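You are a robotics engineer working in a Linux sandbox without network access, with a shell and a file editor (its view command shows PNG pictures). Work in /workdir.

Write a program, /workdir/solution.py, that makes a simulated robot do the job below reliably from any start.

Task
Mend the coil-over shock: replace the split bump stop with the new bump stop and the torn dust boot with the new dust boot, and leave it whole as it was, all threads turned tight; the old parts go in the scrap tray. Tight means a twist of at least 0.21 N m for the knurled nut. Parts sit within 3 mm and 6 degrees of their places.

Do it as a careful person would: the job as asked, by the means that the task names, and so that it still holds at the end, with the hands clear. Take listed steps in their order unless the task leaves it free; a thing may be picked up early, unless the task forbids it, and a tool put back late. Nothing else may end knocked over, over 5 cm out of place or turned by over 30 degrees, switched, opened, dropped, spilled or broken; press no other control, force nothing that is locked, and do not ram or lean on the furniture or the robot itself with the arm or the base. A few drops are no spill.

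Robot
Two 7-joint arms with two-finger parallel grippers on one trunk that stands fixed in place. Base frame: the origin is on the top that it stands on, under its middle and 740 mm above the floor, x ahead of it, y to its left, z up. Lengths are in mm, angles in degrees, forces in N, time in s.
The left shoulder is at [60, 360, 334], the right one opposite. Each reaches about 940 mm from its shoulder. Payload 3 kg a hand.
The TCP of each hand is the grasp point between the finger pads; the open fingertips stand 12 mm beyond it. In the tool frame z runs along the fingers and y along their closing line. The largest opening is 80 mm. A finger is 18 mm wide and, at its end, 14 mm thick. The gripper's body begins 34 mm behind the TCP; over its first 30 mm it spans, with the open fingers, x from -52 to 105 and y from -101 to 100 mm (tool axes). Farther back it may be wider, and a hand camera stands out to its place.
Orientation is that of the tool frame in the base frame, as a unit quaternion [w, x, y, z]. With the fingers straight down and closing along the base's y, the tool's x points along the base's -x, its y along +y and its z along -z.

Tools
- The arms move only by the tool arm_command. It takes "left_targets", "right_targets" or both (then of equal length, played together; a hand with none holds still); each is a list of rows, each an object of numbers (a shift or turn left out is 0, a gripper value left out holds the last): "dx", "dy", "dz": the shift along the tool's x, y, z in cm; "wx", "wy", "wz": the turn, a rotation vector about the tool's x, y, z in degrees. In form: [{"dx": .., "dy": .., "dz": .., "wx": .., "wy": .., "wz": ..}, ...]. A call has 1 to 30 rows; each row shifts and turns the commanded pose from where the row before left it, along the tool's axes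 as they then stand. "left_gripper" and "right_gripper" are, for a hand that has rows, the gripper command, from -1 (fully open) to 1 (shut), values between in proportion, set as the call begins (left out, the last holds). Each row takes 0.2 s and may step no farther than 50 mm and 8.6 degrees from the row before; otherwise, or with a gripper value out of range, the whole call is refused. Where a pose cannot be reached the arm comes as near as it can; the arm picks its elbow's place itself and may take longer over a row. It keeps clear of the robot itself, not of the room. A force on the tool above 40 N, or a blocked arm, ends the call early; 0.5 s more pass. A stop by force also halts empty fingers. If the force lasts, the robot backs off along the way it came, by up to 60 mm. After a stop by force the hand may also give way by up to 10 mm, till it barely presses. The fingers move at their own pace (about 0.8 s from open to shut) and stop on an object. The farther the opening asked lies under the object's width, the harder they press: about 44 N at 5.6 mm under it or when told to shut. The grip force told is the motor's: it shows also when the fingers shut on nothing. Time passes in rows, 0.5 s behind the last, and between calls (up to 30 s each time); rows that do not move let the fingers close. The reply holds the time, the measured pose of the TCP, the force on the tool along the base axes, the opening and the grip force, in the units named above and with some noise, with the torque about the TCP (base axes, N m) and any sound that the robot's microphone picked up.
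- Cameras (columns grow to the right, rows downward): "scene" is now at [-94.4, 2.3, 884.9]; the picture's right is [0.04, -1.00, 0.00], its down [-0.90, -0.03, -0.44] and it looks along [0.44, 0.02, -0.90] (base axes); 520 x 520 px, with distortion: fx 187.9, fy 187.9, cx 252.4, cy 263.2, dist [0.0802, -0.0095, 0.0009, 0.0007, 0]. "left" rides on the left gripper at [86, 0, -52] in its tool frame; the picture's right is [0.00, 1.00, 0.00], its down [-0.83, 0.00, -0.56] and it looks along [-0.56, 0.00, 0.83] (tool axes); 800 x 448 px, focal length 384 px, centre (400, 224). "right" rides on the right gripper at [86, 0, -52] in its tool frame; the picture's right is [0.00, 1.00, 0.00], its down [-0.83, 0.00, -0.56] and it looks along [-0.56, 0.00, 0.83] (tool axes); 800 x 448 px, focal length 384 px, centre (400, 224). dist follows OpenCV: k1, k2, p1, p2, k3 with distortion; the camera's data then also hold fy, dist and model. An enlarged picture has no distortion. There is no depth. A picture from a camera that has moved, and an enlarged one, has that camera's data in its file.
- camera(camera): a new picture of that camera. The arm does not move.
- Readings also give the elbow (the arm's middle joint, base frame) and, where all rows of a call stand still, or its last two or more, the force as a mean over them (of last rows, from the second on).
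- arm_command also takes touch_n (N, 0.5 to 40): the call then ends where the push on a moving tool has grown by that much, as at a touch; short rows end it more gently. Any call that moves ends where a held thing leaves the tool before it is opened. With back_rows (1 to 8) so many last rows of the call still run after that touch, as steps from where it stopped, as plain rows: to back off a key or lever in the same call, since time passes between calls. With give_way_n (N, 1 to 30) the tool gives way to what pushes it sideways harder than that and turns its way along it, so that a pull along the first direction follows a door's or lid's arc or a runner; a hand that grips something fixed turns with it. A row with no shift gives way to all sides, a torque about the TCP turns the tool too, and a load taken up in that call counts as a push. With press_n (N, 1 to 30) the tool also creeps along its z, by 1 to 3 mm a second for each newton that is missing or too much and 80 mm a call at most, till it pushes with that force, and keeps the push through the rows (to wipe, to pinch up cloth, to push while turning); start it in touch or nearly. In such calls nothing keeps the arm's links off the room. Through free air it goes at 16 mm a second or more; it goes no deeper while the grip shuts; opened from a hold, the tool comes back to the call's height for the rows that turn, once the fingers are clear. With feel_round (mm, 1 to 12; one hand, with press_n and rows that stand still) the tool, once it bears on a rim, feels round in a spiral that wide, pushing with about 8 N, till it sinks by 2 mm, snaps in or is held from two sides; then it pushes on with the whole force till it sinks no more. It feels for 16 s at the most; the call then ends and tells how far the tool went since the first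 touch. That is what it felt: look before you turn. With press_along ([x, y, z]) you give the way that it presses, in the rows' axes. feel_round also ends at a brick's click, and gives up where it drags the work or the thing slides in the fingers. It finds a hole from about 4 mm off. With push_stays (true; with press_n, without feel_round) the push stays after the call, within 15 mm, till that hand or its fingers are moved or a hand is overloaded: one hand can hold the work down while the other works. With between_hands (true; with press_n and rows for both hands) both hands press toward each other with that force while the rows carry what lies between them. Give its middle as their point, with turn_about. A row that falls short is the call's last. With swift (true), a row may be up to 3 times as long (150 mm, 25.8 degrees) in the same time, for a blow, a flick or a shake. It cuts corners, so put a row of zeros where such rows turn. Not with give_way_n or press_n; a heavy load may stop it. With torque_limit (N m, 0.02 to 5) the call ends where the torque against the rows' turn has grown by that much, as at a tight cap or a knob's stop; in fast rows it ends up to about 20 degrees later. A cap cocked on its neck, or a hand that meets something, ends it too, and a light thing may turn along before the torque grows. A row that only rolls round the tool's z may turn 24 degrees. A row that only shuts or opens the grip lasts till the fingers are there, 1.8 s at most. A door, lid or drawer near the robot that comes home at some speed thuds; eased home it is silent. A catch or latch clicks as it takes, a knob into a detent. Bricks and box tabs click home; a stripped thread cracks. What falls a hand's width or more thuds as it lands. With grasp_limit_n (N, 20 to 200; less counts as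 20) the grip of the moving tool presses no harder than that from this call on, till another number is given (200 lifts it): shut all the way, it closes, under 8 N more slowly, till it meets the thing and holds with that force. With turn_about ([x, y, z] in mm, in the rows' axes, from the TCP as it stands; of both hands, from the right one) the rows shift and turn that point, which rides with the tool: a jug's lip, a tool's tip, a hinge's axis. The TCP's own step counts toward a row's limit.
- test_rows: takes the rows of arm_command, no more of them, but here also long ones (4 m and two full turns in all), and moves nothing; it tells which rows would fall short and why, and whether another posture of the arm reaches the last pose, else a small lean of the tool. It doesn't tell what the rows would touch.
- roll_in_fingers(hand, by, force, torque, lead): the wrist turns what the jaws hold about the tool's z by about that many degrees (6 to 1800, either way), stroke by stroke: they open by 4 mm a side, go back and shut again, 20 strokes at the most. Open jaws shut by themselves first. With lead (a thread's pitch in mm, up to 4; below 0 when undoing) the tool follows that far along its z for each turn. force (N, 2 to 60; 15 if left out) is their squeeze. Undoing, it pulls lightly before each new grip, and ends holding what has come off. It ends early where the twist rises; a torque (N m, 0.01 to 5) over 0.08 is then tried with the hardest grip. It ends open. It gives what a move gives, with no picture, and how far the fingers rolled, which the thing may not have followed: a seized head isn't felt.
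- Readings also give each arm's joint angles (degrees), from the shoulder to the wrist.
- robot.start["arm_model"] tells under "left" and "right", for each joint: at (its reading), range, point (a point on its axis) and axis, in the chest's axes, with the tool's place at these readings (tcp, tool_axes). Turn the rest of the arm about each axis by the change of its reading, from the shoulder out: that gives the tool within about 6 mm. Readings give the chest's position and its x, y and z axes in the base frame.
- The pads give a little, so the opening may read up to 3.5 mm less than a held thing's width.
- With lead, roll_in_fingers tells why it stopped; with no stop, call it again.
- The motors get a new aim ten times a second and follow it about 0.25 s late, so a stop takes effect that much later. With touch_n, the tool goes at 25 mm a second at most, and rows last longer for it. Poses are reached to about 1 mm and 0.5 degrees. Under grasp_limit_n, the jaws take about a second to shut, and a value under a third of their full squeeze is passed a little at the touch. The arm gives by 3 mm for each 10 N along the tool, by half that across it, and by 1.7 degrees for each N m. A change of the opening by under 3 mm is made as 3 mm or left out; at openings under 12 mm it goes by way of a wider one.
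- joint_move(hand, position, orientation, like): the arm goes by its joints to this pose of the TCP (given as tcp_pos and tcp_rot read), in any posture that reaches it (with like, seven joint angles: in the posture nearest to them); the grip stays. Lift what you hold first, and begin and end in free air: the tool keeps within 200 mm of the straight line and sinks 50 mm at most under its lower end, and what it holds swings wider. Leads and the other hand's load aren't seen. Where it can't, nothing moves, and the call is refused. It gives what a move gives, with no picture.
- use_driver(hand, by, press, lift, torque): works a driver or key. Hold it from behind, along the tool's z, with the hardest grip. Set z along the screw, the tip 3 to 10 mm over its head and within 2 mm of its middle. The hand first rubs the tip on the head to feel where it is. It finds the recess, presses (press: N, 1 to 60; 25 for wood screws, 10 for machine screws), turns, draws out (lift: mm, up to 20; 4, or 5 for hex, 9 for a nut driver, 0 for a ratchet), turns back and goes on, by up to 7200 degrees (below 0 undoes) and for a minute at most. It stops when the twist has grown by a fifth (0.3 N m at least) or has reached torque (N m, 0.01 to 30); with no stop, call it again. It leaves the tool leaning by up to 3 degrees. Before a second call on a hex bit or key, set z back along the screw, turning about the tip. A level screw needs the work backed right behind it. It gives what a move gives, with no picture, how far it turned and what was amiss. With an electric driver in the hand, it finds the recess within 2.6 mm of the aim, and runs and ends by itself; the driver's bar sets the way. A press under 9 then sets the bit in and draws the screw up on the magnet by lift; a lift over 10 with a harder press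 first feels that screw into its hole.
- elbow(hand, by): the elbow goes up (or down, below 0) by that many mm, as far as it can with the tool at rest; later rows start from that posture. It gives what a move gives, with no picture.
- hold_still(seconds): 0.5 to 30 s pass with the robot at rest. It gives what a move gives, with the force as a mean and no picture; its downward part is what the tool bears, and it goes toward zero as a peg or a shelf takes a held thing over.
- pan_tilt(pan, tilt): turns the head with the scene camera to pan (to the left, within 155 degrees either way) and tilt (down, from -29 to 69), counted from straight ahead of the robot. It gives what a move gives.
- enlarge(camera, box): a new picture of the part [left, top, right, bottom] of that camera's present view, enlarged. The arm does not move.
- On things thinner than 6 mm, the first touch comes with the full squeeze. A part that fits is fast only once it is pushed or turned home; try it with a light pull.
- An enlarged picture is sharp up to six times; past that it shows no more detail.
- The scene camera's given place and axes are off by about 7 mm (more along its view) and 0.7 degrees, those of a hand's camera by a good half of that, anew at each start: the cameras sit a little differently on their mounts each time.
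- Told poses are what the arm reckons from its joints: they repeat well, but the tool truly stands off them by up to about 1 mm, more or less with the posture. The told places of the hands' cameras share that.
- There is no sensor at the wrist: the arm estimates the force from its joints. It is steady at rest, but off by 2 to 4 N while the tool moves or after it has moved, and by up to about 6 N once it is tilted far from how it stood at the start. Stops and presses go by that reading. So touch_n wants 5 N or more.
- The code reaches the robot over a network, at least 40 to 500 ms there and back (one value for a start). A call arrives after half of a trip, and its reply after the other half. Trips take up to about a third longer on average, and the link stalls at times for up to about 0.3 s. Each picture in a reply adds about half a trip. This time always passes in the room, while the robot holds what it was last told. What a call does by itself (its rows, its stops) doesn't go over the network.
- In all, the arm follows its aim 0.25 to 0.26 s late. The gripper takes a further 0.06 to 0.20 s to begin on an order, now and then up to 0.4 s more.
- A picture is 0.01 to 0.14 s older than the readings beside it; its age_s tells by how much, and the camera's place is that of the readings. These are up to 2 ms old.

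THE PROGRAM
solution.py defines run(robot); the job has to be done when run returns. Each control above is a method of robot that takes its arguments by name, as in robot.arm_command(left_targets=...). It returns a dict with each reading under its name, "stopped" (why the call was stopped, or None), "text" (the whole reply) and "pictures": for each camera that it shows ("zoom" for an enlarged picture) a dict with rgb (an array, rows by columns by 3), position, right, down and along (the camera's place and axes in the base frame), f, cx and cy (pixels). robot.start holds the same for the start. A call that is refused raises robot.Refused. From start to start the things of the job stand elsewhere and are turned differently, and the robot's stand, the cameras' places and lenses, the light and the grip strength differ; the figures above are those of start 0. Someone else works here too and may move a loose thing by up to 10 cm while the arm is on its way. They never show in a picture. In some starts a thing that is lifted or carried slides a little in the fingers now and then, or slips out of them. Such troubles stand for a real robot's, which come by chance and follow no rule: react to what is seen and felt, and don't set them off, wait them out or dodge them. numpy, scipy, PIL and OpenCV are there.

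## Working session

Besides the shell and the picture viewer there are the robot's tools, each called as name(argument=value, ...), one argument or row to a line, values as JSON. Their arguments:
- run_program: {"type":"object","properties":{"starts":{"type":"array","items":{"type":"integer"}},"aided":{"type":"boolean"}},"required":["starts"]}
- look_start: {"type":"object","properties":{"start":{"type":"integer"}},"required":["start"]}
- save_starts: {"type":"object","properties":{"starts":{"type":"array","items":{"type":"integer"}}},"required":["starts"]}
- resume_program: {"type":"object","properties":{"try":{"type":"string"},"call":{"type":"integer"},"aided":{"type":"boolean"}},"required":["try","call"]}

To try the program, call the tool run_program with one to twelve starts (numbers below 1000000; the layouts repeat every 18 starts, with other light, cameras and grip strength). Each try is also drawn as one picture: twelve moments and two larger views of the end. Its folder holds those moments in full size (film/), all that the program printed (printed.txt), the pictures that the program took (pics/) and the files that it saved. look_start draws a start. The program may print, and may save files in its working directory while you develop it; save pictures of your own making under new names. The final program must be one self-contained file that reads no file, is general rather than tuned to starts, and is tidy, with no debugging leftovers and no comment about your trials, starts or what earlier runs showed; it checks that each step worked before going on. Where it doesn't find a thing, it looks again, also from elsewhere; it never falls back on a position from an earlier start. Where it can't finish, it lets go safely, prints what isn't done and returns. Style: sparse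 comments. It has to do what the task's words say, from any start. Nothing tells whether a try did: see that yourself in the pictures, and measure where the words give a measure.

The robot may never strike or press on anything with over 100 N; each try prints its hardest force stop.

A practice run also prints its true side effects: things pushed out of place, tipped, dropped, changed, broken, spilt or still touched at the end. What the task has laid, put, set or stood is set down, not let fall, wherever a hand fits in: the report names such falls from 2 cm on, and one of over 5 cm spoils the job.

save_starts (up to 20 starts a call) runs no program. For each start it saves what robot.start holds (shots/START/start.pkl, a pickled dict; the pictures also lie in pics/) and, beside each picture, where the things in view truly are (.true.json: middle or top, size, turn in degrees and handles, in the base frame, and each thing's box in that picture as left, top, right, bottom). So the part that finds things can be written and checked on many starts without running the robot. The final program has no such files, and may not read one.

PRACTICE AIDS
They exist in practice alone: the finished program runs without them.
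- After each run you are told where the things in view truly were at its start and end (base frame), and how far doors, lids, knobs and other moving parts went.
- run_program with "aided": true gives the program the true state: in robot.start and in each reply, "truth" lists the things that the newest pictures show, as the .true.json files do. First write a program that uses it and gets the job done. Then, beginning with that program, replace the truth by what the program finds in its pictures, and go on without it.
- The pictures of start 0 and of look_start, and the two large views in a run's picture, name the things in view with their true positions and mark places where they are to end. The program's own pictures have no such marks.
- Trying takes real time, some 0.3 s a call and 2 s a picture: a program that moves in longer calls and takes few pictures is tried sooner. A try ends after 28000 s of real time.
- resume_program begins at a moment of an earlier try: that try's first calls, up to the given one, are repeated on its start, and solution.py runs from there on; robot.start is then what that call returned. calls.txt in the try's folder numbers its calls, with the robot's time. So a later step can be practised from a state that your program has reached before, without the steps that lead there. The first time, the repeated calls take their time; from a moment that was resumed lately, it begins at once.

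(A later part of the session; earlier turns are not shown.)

View /workdir/runs/002_start1/pics/000_scene.png

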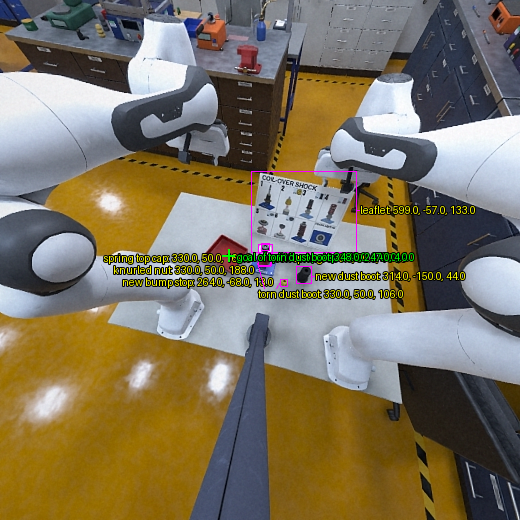

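```bash
cd /workdir; cat > solution.py <<'E'
def run(robot):
    r=robot.enlarge(camera="scene", box=[270,175,390,260])
    print({k:v for k,v in r.items() if k!='pictures'})
    print({c:{a:(b if a!='rgb' else b.shape) for a,b in p.items()} for c,p in r['pictures'].items()})
    r=robot.enlarge(camera="scene", box=[225,230,310,315])
    r=robot.enlarge(camera="scene", box=[150,200,350,400])
    r=robot.enlarge(camera="scene", box=[272,180,332,240])
    r=robot.enlarge(camera="scene", box=[315,190,385,260])
    print(robot.start.get('truth'))
    print(dir(robot))
E
```

```text
(no output)
```

run_program(
  starts=[0],
  aided=true,
)

```text
start 0: the program ran to its end; ended at 1 s after 5 calls; force stops 0; side effects: none; picture: runs/003_start0/film.png
truly, at the start (base frame, mm): new bump stop middle [294.0, -146.0, 13.0], turned 115.0 degrees; new dust boot middle [152.0, -3.0, 44.0], turned -106.0 degrees; coil spring middle [280.0, -50.0, 114.0], turned -90.0 degrees; spring top cap middle [280.0, -50.0, 169.0], turned -90.0 degrees; knurled nut middle [280.0, -50.0, 188.0], turned -90.0 degrees; torn dust boot middle [280.0, -50.0, 106.0], turned -90.0 degrees; w scrap top [242.0, 172.0, 4.0], turned -52.0 degrees; leaflet middle [517.0, -319.0, 133.0], turned -98.0 degrees
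truly, at the end (base frame, mm): new bump stop middle [294.0, -146.0, 13.0], turned 115.0 degrees; new dust boot middle [152.0, -3.0, 44.0], turned -106.0 degrees; coil spring middle [280.0, -50.0, 114.0], turned -90.0 degrees; spring top cap middle [280.0, -50.0, 169.0], turned -90.0 degrees; knurled nut middle [280.0, -50.0, 188.0], turned -90.0 degrees; torn dust boot middle [280.0, -50.0, 106.0], turned -90.0 degrees; w scrap top [242.0, 172.0, 4.0], turned -52.0 degrees; leaflet middle [517.0, -319.0, 133.0], turned -98.0 degrees
': -90.0, 'tilt': 0, 'foot_top_z': [65.0, 163.0]}, {'name': 'spring top cap', 'centre': [280.0, -50.0, 169.0], 'size': [58.0, 58.0, 21.0], 'yaw': -90.0, 'tilt': 0, 'foot_top_z': [158.0, 179.0]}, {'name': 'knurled nut', 'centre': [280.0, -50.0, 188.0], 'size': [30.0, 30.0, 16.0], 'yaw': -90.0, 'tilt': 0, 'foot_top_z': [180.0, 196.0]}, {'name': 'torn dust boot', 'centre': [280.0, -50.0, 106.0], 'size': [58.0, 58.0, 87.0], 'yaw': -90.0, 'tilt': 0, 'foot_top_z': [62.0, 149.0]}, {'name': 'w scrap', 'top': [242.0, 172.0, 4.0], 'size': [164.0, 144.0], 'yaw': -52.0}, {'name': 'leaflet', 'centre': [517.0, -319.0, 133.0], 'size': [420.0, 193.0, 265.0], 'yaw': -98.0, 'tilt': 0, 'foot_top_z': [0.0, 265.0]}]}
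{'zoom': {'position': array([-94.4,   2.3, 884.9]), 'right': array([ 0.0351, -0.9994,  0.    ]), 'down': array([-0.8976, -0.0315, -0.4398]), 'along': array([ 0.4395,  0.0154, -0.8981]), 'f': 848.7, 'cx': -78.3, 'cy': 463.0, 'age_s': 0.053, 'rgb': (520, 520, 3)}}
[{'name': 'new bump stop', 'centre': [294.0, -146.0, 13.0], 'size': [32.0, 32.0, 26.0], 'yaw': 115.0, 'tilt': 0, 'foot_top_z': [0.0, 26.0]}, {'name': 'new dust boot', 'centre': [152.0, -3.0, 44.0], 'size': [58.0, 58.0, 87.0], 'yaw': -106.0, 'tilt': 0, 'foot_top_z': [0.0, 87.0]}, {'name': 'coil spring', 'centre': [280.0, -50.0, 114.0], 'size': [58.0, 58.0, 98.0], 'yaw': -90.0, 'tilt': 0, 'foot_top_z': [65.0, 163.0]}, {'name': 'spring top cap', 'centre': [280.0, -50.0, 169.0], 'size': [58.0, 58.0, 21.0], 'yaw': -90.0, 'tilt': 0, 'foot_top_z': [158.0, 179.0]}, {'name': 'knurled nut', 'centre': [280.0, -50.0, 188.0], 'size': [30.0, 30.0, 16.0], 'yaw': -90.0, 'tilt': 0, 'foot_top_z': [180.0, 196.0]}, {'name': 'torn dust boot', 'centre': [280.0, -50.0, 106.0], 'size': [58.0, 58.0, 87.0], 'yaw': -90.0, 'tilt': 0, 'foot_top_z': [62.0, 149.0]}, {'name': 'w scrap', 'top': [242.0, 172.0, 4.0], 'size': [164.0, 144.0], 'yaw': -52.0}, {'name': 'leaflet', 'centre': [517.0, -319.0, 133.0], 'size': [420.0, 193.0, 265.0], 'yaw': -98.0, 'tilt': 0, 'foot_top_z': [0.0, 265.0]}]
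['Refused', '__class__', '__delattr__', '__dict__', '__dir__', '__doc__', '__eq__', '__firstlineno__', '__format__', '__ge__', '__getattr__', '__getattribute__', '__getstate__', '__gt__', '__hash__', '__init__', '__init_subclass__', '__le__', '__lt__', '__module__', '__ne__', '__new__', '__reduce__', '__reduce_ex__', '__repr__', '__setattr__', '__sizeof__', '__static_attributes__', '__str__', '__subclasshook__', '__weakref__', '_answer', '_n', 'start']
```

```bash
cd /workdir; ls -R runs/003_start0; cat runs/003_start0/calls.txt
```

```text
runs/003_start0:
calls.txt
film
film.png
pics
printed.txt
solution.py

runs/003_start0/film:
00_0s.png
01_0s.png
02_0s.png
03_0s.png
04_0s.png
05_0s.png
06_1s.png
07_1s.png
08_1s.png
09_1s.png
10_1s.png
11_1s.png

runs/003_start0/pics:
000_left.json
000_left.png
000_right.json
000_right.png
000_scene.json
000_scene.png
001_zoom.json
001_zoom.png
002_zoom.json
002_zoom.png
003_zoom.json
003_zoom.png
004_zoom.json
004_zoom.png
005_zoom.json
005_zoom.png
1 0.1 s enlarge
2 0.4 s enlarge
3 0.7 s enlarge
4 1.0 s enlarge
5 1.3 s enlarge
```

View /workdir/runs/003_start0/film.png

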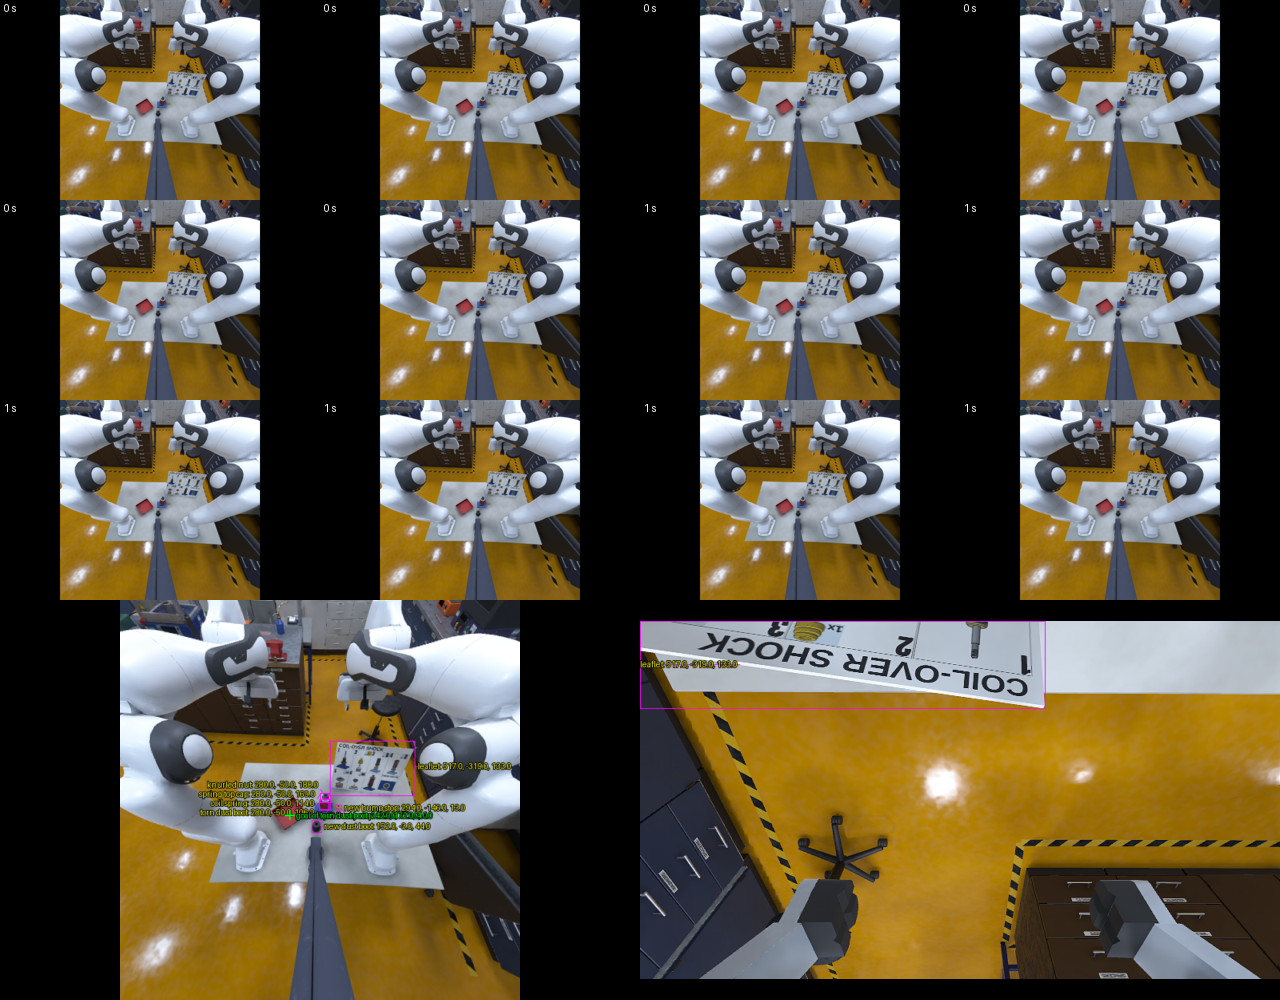

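View /workdir/runs/003_start0/pics/001_zoom.png

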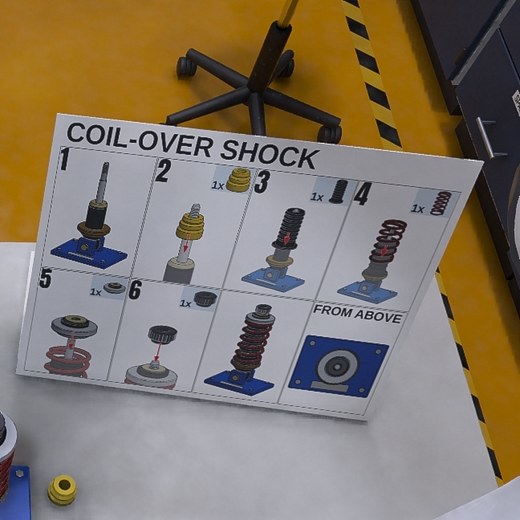

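View /workdir/runs/003_start0/pics/002_zoom.png

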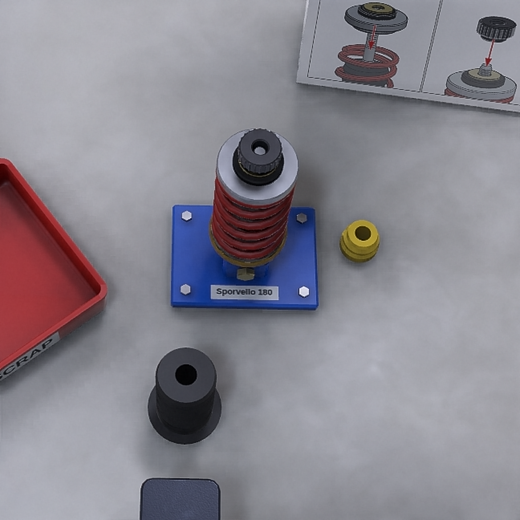

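View /workdir/runs/003_start0/pics/003_zoom.png

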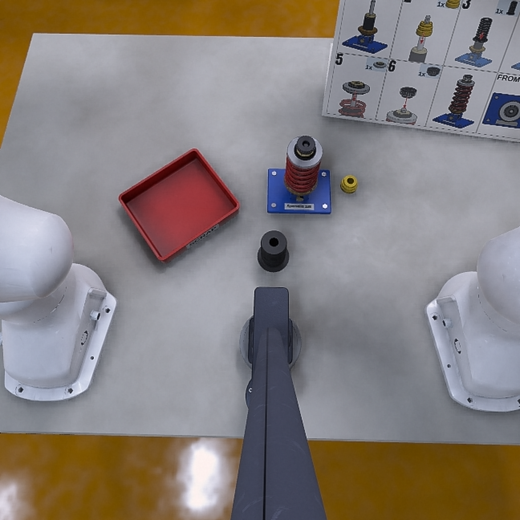

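```bash
mkdir -p /workdir/dev; cd /workdir; cat > dev/lib0.py <<'E'
import numpy as np, cv2, time
from scipy.spatial.transform import Rotation as Rot

def quat_to_R(q): return Rot.from_quat([q[1],q[2],q[3],q[0]]).as_matrix()
def R_to_quat(R):
    x,y,z,w=Rot.from_matrix(R).as_quat(); return [float(w),float(x),float(y),float(z)]
def tool_R(heading, lean):
    """Fingers lean from straight down toward the heading; the camera is on the upper side when lean>0 ... """
    R0=np.diag([-1.,1.,-1.])
    return Rot.from_euler('z',heading,degrees=True).as_matrix()@Rot.from_euler('y',lean,degrees=True).as_matrix()@R0

class Bot:
    def __init__(s,robot):
        s.r=robot; s.last=robot.start
    def pose(s,h):
        return np.array(s.last[h+'_tcp_pos'],float), quat_to_R(s.last[h+'_tcp_rot'])
    def call(s,name,**k):
        r=getattr(s.r,name)(**k)
        if 'left_tcp_pos' in r and 'right_tcp_pos' in r: s.last=r
        else:
            s.last=dict(s.last); s.last.update(r)
        return r
    def rows(s,h,p,R=None,step=40,astep=8,start=None):
        p0,R0=start or s.pose(h)
        if R is None: R=R0
        p=np.array(p,float)
        rv=Rot.from_matrix(R0.T@R).as_rotvec()
        n=max(1,int(np.ceil(np.linalg.norm(p-p0)/step)),int(np.ceil(np.degrees(np.linalg.norm(rv))/astep)))
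        rows=[]
        for i in range(n):
            Ri=R0@Rot.from_rotvec(rv*i/n).as_matrix()
            d=Ri.T@(p-p0)/n/10; w=np.degrees(rv)/n
            rows.append(dict(dx=d[0],dy=d[1],dz=d[2],wx=w[0],wy=w[1],wz=w[2]))
        return [{k:float(v) for k,v in r.items()} for r in rows]
    def move(s,h,p,R=None,step=40,astep=8,grip=None,**k):
        rows=s.rows(h,p,R,step,astep)
        if grip is not None: k[h+'_gripper']=grip
        for i in range(0,len(rows),30):
            r=s.call('arm_command',**{h+'_targets':rows[i:i+30]},**k)
            if r['stopped']: break
        q,Rq=s.pose(h)
        print('move',h,np.round(p,1),'->',q,'ang',round(np.degrees(Rot.from_matrix(Rq.T@(Rq if R is None else R)).magnitude()),2),'F',r[h+'_contact_force'],'w',r[h+'_width'],'j',r[h+'_joint angles'],r['stopped'])
        return r
    def jmove(s,h,p,R,**k):
        r=s.call('joint_move',hand=h,position=[float(v) for v in p],orientation=R_to_quat(R),**k)
        print('jmove',h,np.round(p,1),'->',r[h+'_tcp_pos'],r[h+'_joint angles'],r['stopped'])
        return r
    def grip(s,h,width,**k):
        g=float(np.clip(1-width/40,-1,1))
        r=s.call('arm_command',**{h+'_targets':[{'dx':0}],h+'_gripper':g},**k)
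        print('grip',h,width,'->',r[h+'_width'],r[h+'_gripper_force'],r[h+'_contact_force'],r['stopped'])
        return r
def project(pic,P):
    d=np.asarray(P,float)-pic['position']
    z=d@pic['along']
    return np.stack([pic['cx']+pic['f']*(d@pic['right'])/z, pic['cy']+pic['f']*(d@pic['down'])/z],-1)
def zoom_at(b,cam,pic,P,half):
    u,v=project(pic,P)
    H,W=pic['rgb'].shape[:2]
    hw=half*W/H
    return b.r.enlarge(camera=cam,box=[int(max(0,u-hw)),int(max(0,v-half)),int(min(W,u+hw)),int(min(H,v+half))])
E
cat > dev/e1.py <<'E'
def run(robot):
    b=Bot(robot)
    r=b.move('right',[400,-200,400],tool_R(0,0))
    print(r['text']); print(r.keys(), r['pictures'].keys())
    # leaflet
    r=b.move('right',[400,-290,300],tool_R(-8,-15))
    r=b.call('camera',camera='right'); print(r.keys(), r['text'])
    r=b.move('right',[300,-250,300],tool_R(0,0))
    # camera-up pose, fingers along +y
    print(tool_R(-90,80))
    try:
        r=b.jmove('right',[280,-160,260],tool_R(-90,75))
    except robot.Refused as e: print('refused',e)
    r=b.move('right',[280,-130,190],tool_R(-90,90))
    r=b.move('right',[280,-130,190],tool_R(-90,110))
    p=r['pictures']['right']
    zoom_at(b,'right',p,[280,-50,170],70)
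    r=b.move('right',[280,-160,300],tool_R(-90,80))
E
cat dev/lib0.py dev/e1.py > solution.py
```

```text
(no output)
```

run_program(
  starts=[0],
  aided=true,
)

```text
start 0: the program crashed; ended at 12 s after 7 calls; force stops 0; side effects: none; picture: runs/004_start0/film.png
truly, at the start (base frame, mm): new bump stop middle [294.0, -146.0, 13.0], turned 115.0 degrees; new dust boot middle [152.0, -3.0, 44.0], turned -106.0 degrees; coil spring middle [280.0, -50.0, 114.0], turned -90.0 degrees; spring top cap middle [280.0, -50.0, 169.0], turned -90.0 degrees; knurled nut middle [280.0, -50.0, 188.0], turned -90.0 degrees; torn dust boot middle [280.0, -50.0, 106.0], turned -90.0 degrees; w scrap top [242.0, 172.0, 4.0], turned -52.0 degrees; leaflet middle [517.0, -319.0, 133.0], turned -98.0 degrees
truly, at the end (base frame, mm): new bump stop middle [294.0, -146.0, 13.0], turned 115.0 degrees; new dust boot middle [152.0, -3.0, 44.0], turned -106.0 degrees; coil spring middle [280.0, -50.0, 114.0], turned -90.0 degrees; spring top cap middle [280.0, -50.0, 169.0], turned -90.0 degrees; knurled nut middle [280.0, -50.0, 188.0], turned -90.0 degrees; torn dust boot middle [280.0, -50.0, 106.0], turned -90.0 degrees; w scrap top [242.0, 172.0, 4.0], turned -52.0 degrees; leaflet middle [517.0, -319.0, 133.0], turned -98.0 degrees; scrap tray middle [242.0, 172.0, 18.0], turned -52.0 degrees
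: [-0.04, 0.05, 0.01]
left_width: 79.9
left_gripper_force: 0.1
left_joint angles: [3.1, 0.1, 5.1, 100.4, 0.0, 79.5, 8.1]
left_elbow: [142.0, 347.9, 650.0]
right_tcp_pos: [399.8, -200.3, 400.1]
right_tcp_rot: [0.001, 0.0, 1.0, 0.001]
right_contact_force: [0.6, 1.5, 0.1]
right_moment: [-0.27, 0.26, -0.01]
right_width: 79.9
right_gripper_force: 0.1
right_joint angles: [15.9, -33.5, 7.8, 140.7, 4.5, 72.5, 21.0]
right_elbow: [-45.0, -378.1, 642.9]
right joints allow a turn about the tool's z of: [130.0, -290.0]
chest position: [0.2, 0.0, 334.1]
chest axes: [[1.0, -0.0001, 0.0], [0.0001, 1.0, 0.0], [0.0, 0.0, 1.0]]
head pan, tilt: [2.0, 63.9]
dict_keys(['stopped', 'text', 't', 'left_tcp_pos', 'left_tcp_rot', 'left_contact_force', 'left_moment', 'left_width', 'left_gripper_force', 'left_joint angles', 'left_elbow', 'right_tcp_pos', 'right_tcp_rot', 'right_contact_force', 'right_moment', 'right_width', 'right_gripper_force', 'right_joint angles', 'right_elbow', "right joints allow a turn about the tool's z of", 'chest position', 'chest axes', 'head pan, tilt', 'truth', 'pictures']) dict_keys([])
move right [ 400 -290  300] -> [ 399.7 -289.5  300. ] ang 0.19 F [0.2, 2.0, -0.3] w 79.9 j [8.4, -43.0, 5.7, 166.2, -2.0, 42.7, 22.1] None
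dict_keys(['stopped', 'text', 'taken', 'truth', 'pictures']) taken
move right [ 300 -250  300] -> [ 299.9 -250.5  300.1] ang 0.34 F [0.1, 1.4, 0.4] w 79.9 j [18.5, -54.7, 6.2, 168.0, 5.2, 66.7, 20.2] None
[[-3.85576410e-17  1.00000000e+00 -2.18671248e-16]
 [ 1.73648178e-01  2.22044605e-16  9.84807753e-01]
 [ 9.84807753e-01  0.00000000e+00 -1.73648178e-01]]
jmove right [ 280 -160  260] -> [279.3, -159.7, 259.9] [91.7, -64.1, -105.3, 159.0, -152.7, -24.9, -130.2] None
move right [ 280 -130  190] -> [ 280.2 -130.6  189.5] ang 0.16 F [-1.0, 3.9, 0.4] w 79.9 j [103.3, -85.5, -132.6, 151.4, -149.5, -24.7, -159.5] None
move right [ 280 -130  190] -> [ 281.7 -131.6  193.8] ang 9.93 F [-1.0, 3.6, 0.8] w 79.9 j [104.9, -92.2, -136.6, 147.9, -147.7, -31.7, -165.1] stopped in row 3 (right hand): the arm was blocked (forearm on something outside); the commanded pose is now the measured one
Traceback (most recent call last):
  File "solution.py", line 77, in run
    p=r['pictures']['right']
      ~~~~~~~~~~~~~^^^^^^^^^
KeyError: 'right'
```

```bash
cd /workdir; ls runs/004_start0/pics runs/004_start0/film; cat runs/004_start0/calls.txt; python3 -c "
from PIL import Image
print(Image.open('runs/004_start0/film/'+sorted(__import__('os').listdir('runs/004_start0/film'))[-1]).size)"
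```

```text
runs/004_start0/film:
00_0s.png
01_0s.png
02_5s.png
03_5s.png
04_5s.png
05_5s.png
06_11s.png
07_11s.png
08_11s.png
09_11s.png
10_12s.png
11_12s.png

runs/004_start0/pics:
000_left.json
000_left.png
000_right.json
000_right.png
000_scene.json
000_scene.png
003_right.json
003_right.png
1 2.0 s arm_command
2 3.5 s arm_command
3 3.7 s camera
4 5.1 s arm_command
5 9.7 s joint_move
6 10.8 s arm_command
7 12.1 s arm_command
(640, 400)
```

View /workdir/runs/004_start0/film.png

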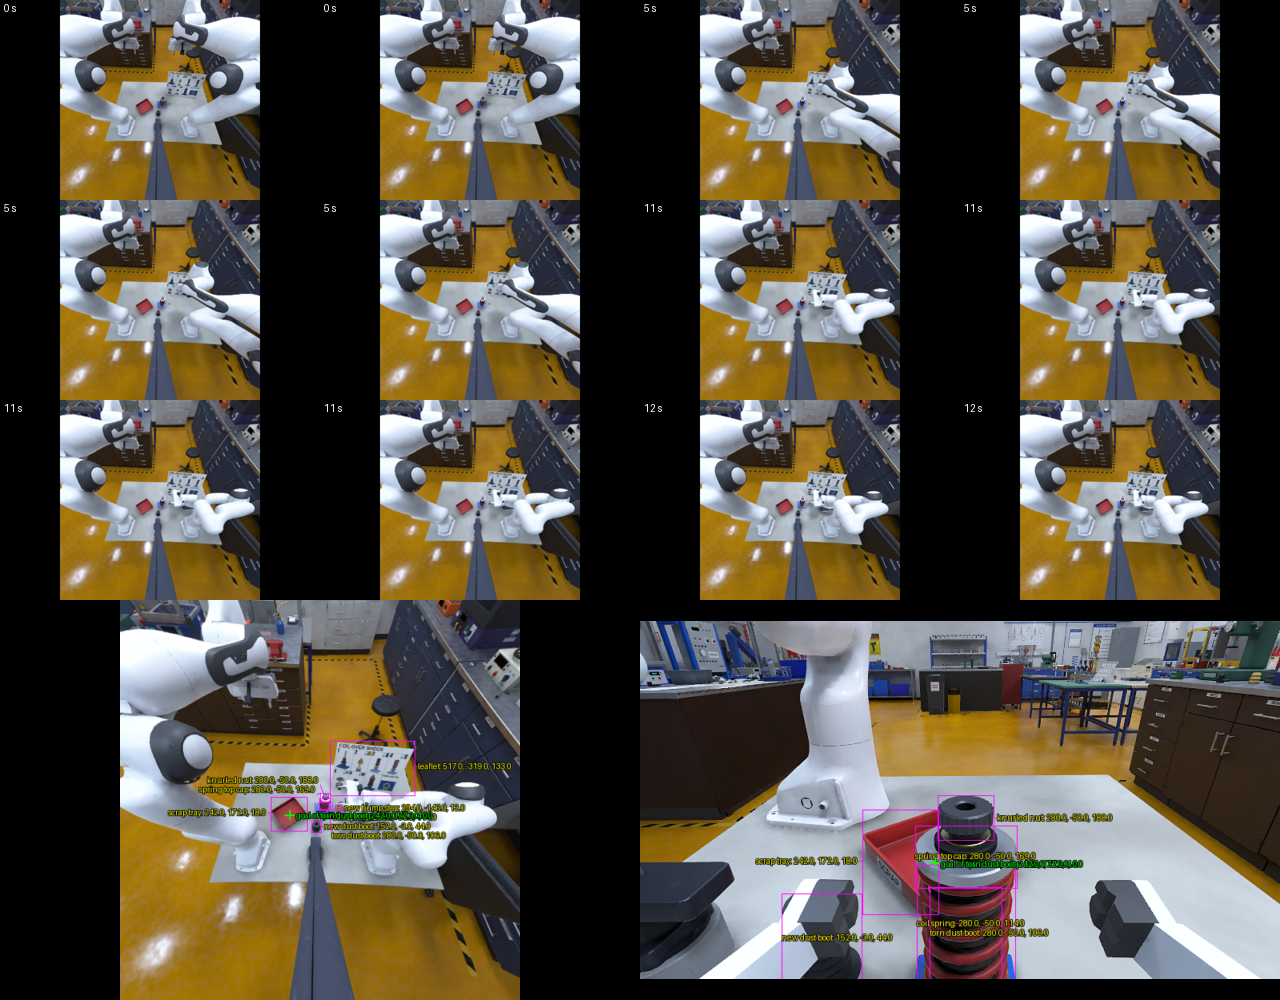

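View /workdir/runs/004_start0/pics/003_right.png

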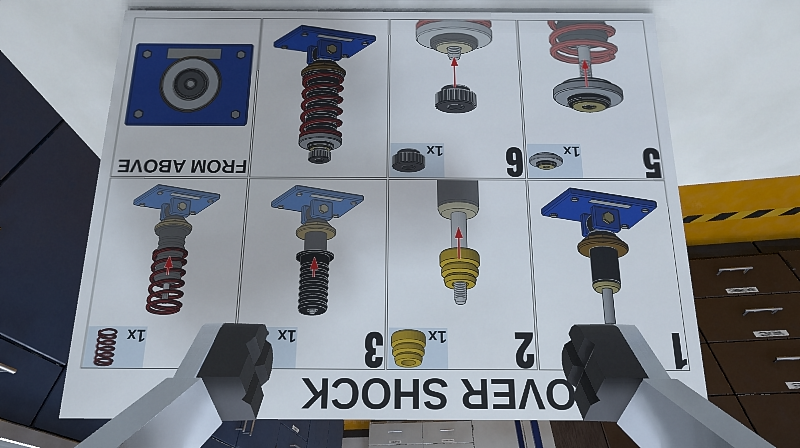

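```bash
cd /workdir; cat > dev/kin.py <<'E'
import numpy as np
from scipy.spatial.transform import Rotation as Rot
class Kin:
    def __init__(s,m,chest):
        s.at=np.array(m['at']); s.lim=np.array(m['range']); s.pt=np.array(m['point'])+chest
        s.ax=np.array(m['axis']); s.ax/=np.linalg.norm(s.ax,axis=1)[:,None]
        s.tcp=np.array(m['tcp'])+chest; s.R=np.array(m['tool_axes']).T
        u,_,vt=np.linalg.svd(s.R); s.R=u@vt
    def fk(s,q):
        Rs=Rot.from_rotvec(s.ax*np.radians(np.asarray(q)-s.at)[:,None]).as_matrix()
        R=np.eye(3); t=np.zeros(3); P=[];A=[]
        for i in range(7):
            P.append(R@s.pt[i]+t); A.append(R@s.ax[i])
            t=t+R@(s.pt[i]-Rs[i]@s.pt[i]); R=R@Rs[i]
        return R@s.tcp+t, R@s.R, np.array(P), np.array(A)
    def ik(s,p,R,q0,iters=60,pull=0.3,qref=None):
        q=np.array(q0,float); mid=s.lim.mean(1); half=(s.lim[:,1]-s.lim[:,0])/2
        for it in range(iters):
            pc,Rc,P,A=s.fk(q)
            e=np.r_[(p-pc)/300,Rot.from_matrix(R@Rc.T).as_rotvec()]
            J=np.r_[np.cross(A,pc-P).T/300,A.T]
            Jp=J.T@np.linalg.inv(J@J.T+1e-3*np.eye(6))
            u=(q-mid)/half
            g=-u**5*pull if it<iters-8 else 0*u
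            dq=Jp@e+(np.eye(7)-np.linalg.pinv(J)@J)@g
            n=np.abs(dq).max()
            if n>0.4: dq*=0.4/n
            q=np.clip(q+np.degrees(dq),s.lim[:,0],s.lim[:,1])
        pc,Rc,P,A=s.fk(q)
        err=np.linalg.norm(p-pc)+np.degrees(Rot.from_matrix(R@Rc.T).magnitude())
        return q,err,np.minimum(q-s.lim[:,0],s.lim[:,1]-q).min(),P
E
cat > /tmp/t1.py <<'E'
import sys,pickle; sys.path.insert(0,'/workdir/dev')
from kin import *; from lib0 import *
np.set_printoptions(suppress=True,precision=0,linewidth=200)
d=pickle.load(open('/workdir/shots/0/start.pkl','rb'))
K={h:Kin(d['arm_model'][h],np.array(d['chest position'])) for h in ('left','right')}
print(K['right'].fk([91.7, -64.1, -105.3, 159.0, -152.7, -24.9, -130.2])[:3])
print(K['right'].fk([104.9, -92.2, -136.6, 147.9, -147.7, -31.7, -165.1])[:3])
for h in ('right','left'):
  for pos in ([330,0,135],[230,-50,135],[280,-150,135],[330,100,135]):
    for lean in (45,60):
        out=[]
        for hd in range(-180,180,30):
            best=None
            for q7 in (-150,-40,70):
                q0=K[h].at.copy(); q0[0]=45;q0[6]=q7
                q,err,m,P=K[h].ik(np.array(pos,float),tool_R(hd,lean),q0,40)
                if err<1 and (best is None or m>best[0]): best=(m,q)
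            out.append(f'{hd}:{best[0]:.0f}' if best else f'{hd}:-')
        print(h,pos,lean,' '.join(out))
E
time python3 /tmp/t1.py
cat > dev/e1.py <<'E'
def run(robot):
    b=Bot(robot)
    def snap(P):
        pic=robot.start['pictures']['scene']
        u,v=project(pic,P)
        robot.enlarge(camera='scene',box=[int(u-60),int(v-60),int(u+60),int(v+60)])
    P=[280,0,560]
    pic=robot.start['pictures']['scene']
    v=np.array(P)-pic['position']; v/=np.linalg.norm(v)
    z=np.array([0,-1.,0]); 
    for x in (np.cross(v,z),-v):
        x=x-z*(x@z); x/=np.linalg.norm(x)
        if x[2]<0: x=-x
        R=np.c_[x,np.cross(z,x),z]
        b.jmove('left',P,R)
        snap(np.array(P)+[0,60,0])
    b.grip('left',30)
    snap(np.array(P)+[0,60,0])
    x=np.array([0,1.,0]); z=-v; z=z-x*(x@z); z/=np.linalg.norm(z)
    try:
        b.jmove('left',[350,50,600],np.c_[x,np.cross(z,x),z])
        snap([350,50,600])
    except robot.Refused as e: print(e)
E
cat dev/lib0.py dev/e1.py > solution.py
```

```text
(array([ 280., -160.,  260.]), array([[-0.,  1., -0.],
       [ 0.,  0.,  1.],
       [ 1.,  0., -0.]]), array([[  60., -360.,  334.],
       [  60., -360.,  334.],
       [  69., -644.,  472.],
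       [ 149., -651.,  453.],
       [ 348., -374.,  258.],
       [ 348., -374.,  258.],
       [ 280., -256.,  285.]]))
(array([ 282., -132.,  194.]), array([[ 0.,  1.,  0.],
       [-0., -0.,  1.],
       [ 1., -0.,  0.]]), array([[  60., -360.,  334.],
       [  60., -360.,  334.],
       [ 142., -665.,  322.],
       [ 196., -648.,  262.],
       [ 303., -321.,   74.],
       [ 303., -321.,   74.],
       [ 282., -230.,  177.]]))
right [330, 0, 135] 45 -180:25 -150:24 -120:15 -90:24 -60:28 -30:39 0:51 30:60 60:63 90:57 120:46 150:34
right [330, 0, 135] 60 -180:24 -150:19 -120:- -90:20 -60:30 -30:44 0:60 30:63 60:61 90:65 120:54 150:38
right [230, -50, 135] 45 -180:11 -150:9 -120:- -90:8 -60:10 -30:19 0:30 30:38 60:42 90:39 120:31 150:20
right [230, -50, 135] 60 -180:12 -150:4 -120:- -90:3 -60:11 -30:24 0:38 30:48 60:52 90:49 120:40 150:26
right [280, -150, 135] 45 -180:0 -150:0 -120:- -90:11 -60:7 -30:17 0:26 30:31 60:31 90:26 120:16 150:6
right [280, -150, 135] 60 -180:- -150:- -120:- -90:14 -60:11 -30:24 0:35 30:41 60:41 90:35 120:23 150:10
right [330, 100, 135] 45 -180:41 -150:38 -120:22 -90:38 -60:41 -30:52 0:67 30:61 60:59 90:61 120:67 150:52
right [330, 100, 135] 60 -180:41 -150:33 -120:- -90:34 -60:41 -30:56 0:60 30:50 60:46 90:50 120:59 150:57
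left [330, 0, 135] 45 -180:25 -150:34 -120:46 -90:57 -60:63 -30:60 0:51 30:39 60:28 90:24 120:16 150:24
left [330, 0, 135] 60 -180:24 -150:38 -120:54 -90:65 -60:61 -30:63 0:60 30:44 60:30 90:20 120:- 150:19
left [230, -50, 135] 45 -180:28 -150:39 -120:51 -90:59 -60:61 -30:55 0:44 30:32 60:24 90:24 120:5 150:22
left [230, -50, 135] 60 -180:29 -150:45 -120:61 -90:62 -60:62 -30:66 0:51 30:36 60:23 90:18 120:- 150:19
left [280, -150, 135] 45 -180:47 -150:61 -120:62 -90:56 -60:55 -30:59 0:67 30:53 60:43 90:38 120:24 150:41
left [280, -150, 135] 60 -180:48 -150:64 -120:53 -90:43 -60:40 -30:48 0:60 30:56 60:42 90:24 120:0 150:38
left [330, 100, 135] 45 -180:13 -150:18 -120:29 -90:39 -60:45 -30:45 0:39 30:29 60:18 90:12 120:13 150:10
left [330, 100, 135] 60 -180:13 -150:21 -120:35 -90:48 -60:56 -30:56 0:49 30:36 60:22 90:10 120:5 150:5
real	0m5.711s
user	0m5.265s
sys	0m0.124s
```

run_program(
  starts=[0],
)

```text
start 0: the program ran to its end; ended at 9 s after 7 calls; force stops 0; side effects: none; picture: runs/005_start0/film.png
truly, at the start (base frame, mm): new bump stop middle [294.0, -146.0, 13.0], turned 115.0 degrees; new dust boot middle [152.0, -3.0, 44.0], turned -106.0 degrees; coil spring middle [280.0, -50.0, 114.0], turned -90.0 degrees; spring top cap middle [280.0, -50.0, 169.0], turned -90.0 degrees; knurled nut middle [280.0, -50.0, 188.0], turned -90.0 degrees; torn dust boot middle [280.0, -50.0, 106.0], turned -90.0 degrees; w scrap top [242.0, 172.0, 4.0], turned -52.0 degrees; leaflet middle [517.0, -319.0, 133.0], turned -98.0 degrees
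truly, at the end (base frame, mm): new bump stop middle [294.0, -146.0, 13.0], turned 115.0 degrees; new dust boot middle [152.0, -3.0, 44.0], turned -106.0 degrees; coil spring middle [280.0, -50.0, 114.0], turned -90.0 degrees; spring top cap middle [280.0, -50.0, 169.0], turned -90.0 degrees; knurled nut middle [280.0, -50.0, 188.0], turned -90.0 degrees; torn dust boot middle [280.0, -50.0, 106.0], turned -90.0 degrees; w scrap top [242.0, 172.0, 4.0], turned -52.0 degrees; leaflet middle [517.0, -319.0, 133.0], turned -98.0 degrees
jmove left [280   0 560] -> [279.5, 0.2, 559.8] [64.6, -50.6, -10.3, 152.6, 101.7, 32.2, 107.8] None
jmove left [280   0 560] -> [279.8, 0.3, 560.0] [50.1, -49.6, -1.2, 153.3, 104.5, 42.2, 20.5] None
grip left 30 -> 29.5 0.1 [1.0, 1.7, 0.1] None
it found no way there; nothing moved
```

```bash
cd /workdir; cat > dev/mont.py <<'E'
import sys,cv2,numpy as np
out=sys.argv[1]; cols=int(sys.argv[2]); sc=float(sys.argv[3])
ims=[cv2.imread(f) for f in sys.argv[4:]]
ims=[cv2.resize(i,None,fx=sc,fy=sc,interpolation=cv2.INTER_AREA if sc<1 else cv2.INTER_CUBIC) for i in ims]
H=max(i.shape[0] for i in ims);W=max(i.shape[1] for i in ims)
rows=-(-len(ims)//cols)
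M=np.zeros((rows*H,cols*W,3),np.uint8)
for k,(i,f) in enumerate(zip(ims,sys.argv[4:])):
    r,c=divmod(k,cols); M[r*H:r*H+i.shape[0],c*W:c*W+i.shape[1]]=i
    cv2.putText(M,f.split('/')[-1][:-4],(c*W+3,r*H+12),0,0.4,(0,255,0),1)
cv2.imwrite(out,M)
E
python3 dev/mont.py /tmp/m.png 3 1 runs/005_start0/pics/*zoom.png
```

```text
(no output)
```

View /tmp/m.png

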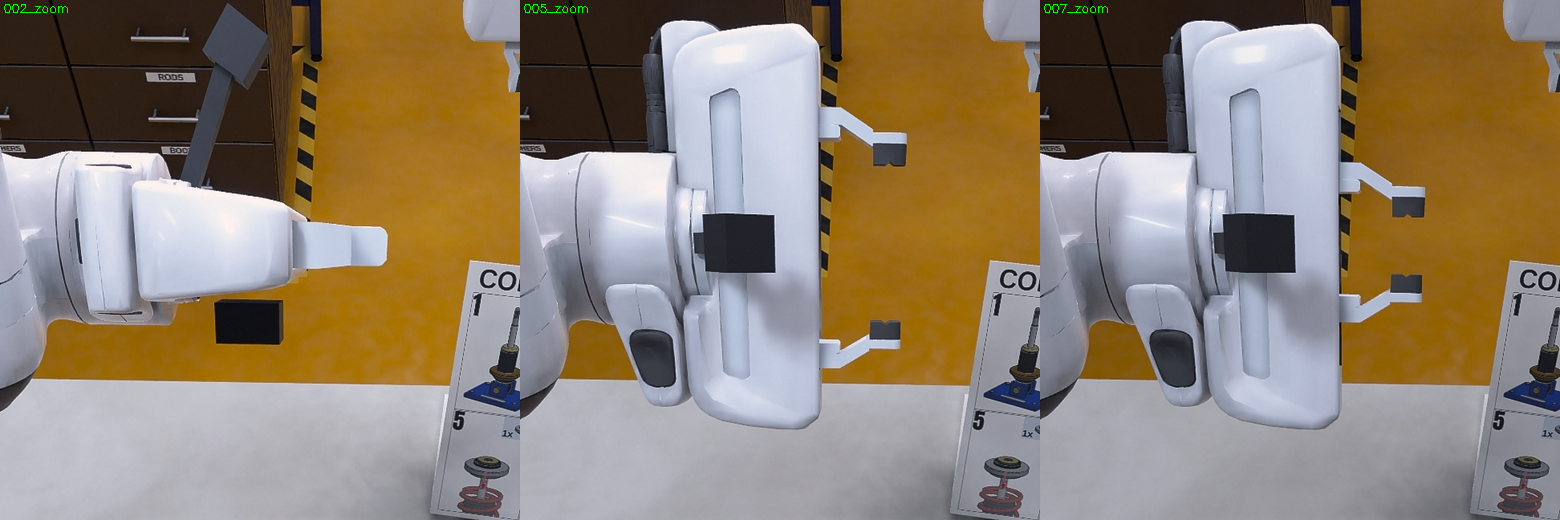

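```bash
cd /workdir; cat > dev/e1.py <<'E'
def truth(r,name):
    for t in r.get('truth',[]):
        if t['name']==name: return t
def run(robot):
    b=Bot(robot)
    S=np.array([280,-50,0.])
    def look(h,P,half=60):
        pic=robot.camera(camera=h)['pictures'][h]
        z=zoom_at(b,h,pic,P,half)
        print('zoom',{k:v for k,v in z['pictures']['zoom'].items() if k!='rgb'})
    b.move('right',[500,-400,450],tool_R(0,0))
    R=tool_R(-30,0)
    b.move('left',S+[0,0,400],R)
    b.move('left',S+[0,0,225],R)
    look('left',S+[0,0,180],90)
    b.move('left',S+[0,0,193.5],R,step=15,touch_n=10)
    look('left',S+[0,0,180],110)
    for i in range(4):
        r=b.call('roll_in_fingers',hand='left',by=-1800,lead=-1.5,force=20,torque=1.0)
        print(r['text']); print(truth(r,'knurled nut'))
        look('left',S+[0,0,190],110)
        break
E
cat dev/lib0.py dev/e1.py > solution.py
```

```text
(no output)
```

run_program(
  starts=[0],
  aided=true,
)

```text
start 0: the program ran to its end; ended at 78 s after 11 calls; force stops 0; side effects: none; picture: runs/006_start0/film.png
truly, at the start (base frame, mm): new bump stop middle [294.0, -146.0, 13.0], turned 115.0 degrees; new dust boot middle [152.0, -3.0, 44.0], turned -106.0 degrees; coil spring middle [280.0, -50.0, 114.0], turned -90.0 degrees; spring top cap middle [280.0, -50.0, 169.0], turned -90.0 degrees; knurled nut middle [280.0, -50.0, 188.0], turned -90.0 degrees; torn dust boot middle [280.0, -50.0, 106.0], turned -90.0 degrees; w scrap top [242.0, 172.0, 4.0], turned -52.0 degrees; leaflet middle [517.0, -319.0, 133.0], turned -98.0 degrees
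truly, at the end (base frame, mm): new bump stop middle [294.0, -146.0, 13.0], turned 115.0 degrees; new dust boot middle [152.0, -3.0, 44.0], turned -106.0 degrees; coil spring middle [280.0, -50.0, 114.0], turned -90.0 degrees; spring top cap middle [280.0, -50.0, 169.0], turned -90.0 degrees; knurled nut middle [280.0, -50.0, 191.0], turned -35.0 degrees; torn dust boot middle [280.0, -50.0, 106.0], turned -90.0 degrees; w scrap top [242.0, 172.0, 4.0], turned -52.0 degrees; scrap tray middle [242.0, 172.0, 18.0], turned -52.0 degrees; leaflet middle [517.0, -319.0, 133.0], turned -98.0 degrees
move right [ 500 -400  450] -> [ 500.6 -399.1  450. ] ang 0.0 F [0.3, 2.1, 1.0] w 79.9 j [3.1, -21.6, -6.9, 123.7, -2.6, 77.7, -2.8] None
move left [280. -50. 400.] -> [279.6 -49.5 399.6] ang 0.12 F [0.5, 0.4, -0.8] w 79.9 j [26.2, -20.0, 31.7, 126.5, 10.9, 71.1, 22.8] None
move left [280. -50. 225.] -> [279.9 -50.8 225.2] ang 0.15 F [-0.3, 1.3, 0.9] w 79.9 j [25.0, -6.1, 37.0, 141.6, 5.4, 43.4, 28.0] None
zoom {'position': array([204.9,  -9. , 278.3]), 'right': array([ 4.978e-01,  8.673e-01, -3.000e-04]), 'down': array([ 0.7173, -0.4115,  0.5623]), 'along': array([ 0.4875, -0.2802, -0.827 ]), 'f': 953.9, 'cx': 387.6, 'cy': 112.2, 'age_s': 0.051}
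move left [280.  -50.  193.5] -> [279.8 -49.5 193.4] ang 0.15 F [-0.7, 0.6, 0.5] w 79.9 j [24.5, -1.7, 37.4, 143.3, 1.7, 38.1, 30.6] None
zoom {'position': array([204.8,  -7.4, 246.3]), 'right': array([ 4.979e-01,  8.673e-01, -1.000e-04]), 'down': array([ 0.7172, -0.4118,  0.5621]), 'along': array([ 0.4875, -0.28  , -0.8271]), 'f': 783.6, 'cx': 398.0, 'cy': -9.1, 'age_s': 0.05}
t: 77.0
left_tcp_pos: [279.8, -50.0, 196.0]
left_tcp_rot: [0.003, -0.344, 0.939, 0.002]
left_contact_force: [-1.8, -0.5, 0.3]
left_mean force: [-1.85, -0.51, 0.3]
left_moment: [0.04, -0.05, -0.08]
left_width: 46.2
left_gripper_force: 0.1
left_joint angles: [27.1, -1.9, 34.9, 143.0, 1.1, 38.7, 101.4]
left_elbow: [90.0, 291.9, 652.0]
right_tcp_pos: [500.5, -399.1, 450.1]
right_tcp_rot: [0.001, 0.0, 1.0, 0.0]
right_contact_force: [-0.1, 1.9, 1.4]
right_mean force: [-0.08, 1.9, 1.36]
right_moment: [-0.38, 0.17, -0.08]
right_width: 79.9
right_gripper_force: 0.0
right_joint angles: [3.1, -21.6, -6.9, 123.8, -2.6, 77.7, -2.8]
right_elbow: [20.0, -371.9, 658.1]
chest position: [0.3, 0.0, 334.1]
chest axes: [[1.0, 0.0, 0.0], [0.0, 1.0, 0.0], [0.0, 0.0, 1.0]]
head pan, tilt: [2.0, 63.9]
fingers rolled: -790.0
strokes: 5
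{'name': 'knurled nut', 'centre': [280.0, -50.0, 191.0], 'size': [30.0, 30.0, 16.0], 'yaw': -35.0, 'tilt': 0, 'foot_top_z': [183.0, 199.0]}
zoom {'position': array([ 213.5, -107. ,  248.2]), 'right': array([-0.6477,  0.7619,  0.0014]), 'down': array([0.6274, 0.5324, 0.5683]), 'along': array([ 0.4323,  0.369 , -0.8228]), 'f': 781.6, 'cx': 399.0, 'cy': -8.0, 'age_s': 0.03}
```

```bash
cd /workdir; grep -n "strokes" -A3 runs/006_start0/printed.txt | head; cat runs/006_start0/calls.txt; python3 dev/mont.py /tmp/m.png 2 1 runs/006_start0/pics/005_left.png runs/006_start0/pics/*zoom.png; ls runs/006_start0/pics
```

```text
30:strokes: 5
31-{'name': 'knurled nut', 'centre': [280.0, -50.0, 191.0], 'size': [30.0, 30.0, 16.0], 'yaw': -35.0, 'tilt': 0, 'foot_top_z': [183.0, 199.0]}
32-zoom {'position': array([ 213.5, -107. ,  248.2]), 'right': array([-0.6477,  0.7619,  0.0014]), 'down': array([0.6274, 0.5324, 0.5683]), 'along': array([ 0.4323,  0.369 , -0.8228]), 'f': 781.6, 'cx': 399.0, 'cy': -8.0, 'age_s': 0.03}
1 2.8 s arm_command
2 6.1 s arm_command
3 7.8 s arm_command
4 8.0 s camera
5 8.3 s enlarge
6 10.3 s arm_command
7 10.6 s camera
8 10.8 s enlarge
9 77.0 s roll_in_fingers
10 77.2 s camera
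11 77.4 s enlarge
000_left.json
000_left.png
000_right.json
000_right.png
000_scene.json
000_scene.png
005_left.json
005_left.png
006_zoom.json
006_zoom.png
008_left.json
008_left.png
009_zoom.json
009_zoom.png
012_left.json
012_left.png
013_zoom.json
013_zoom.png
```

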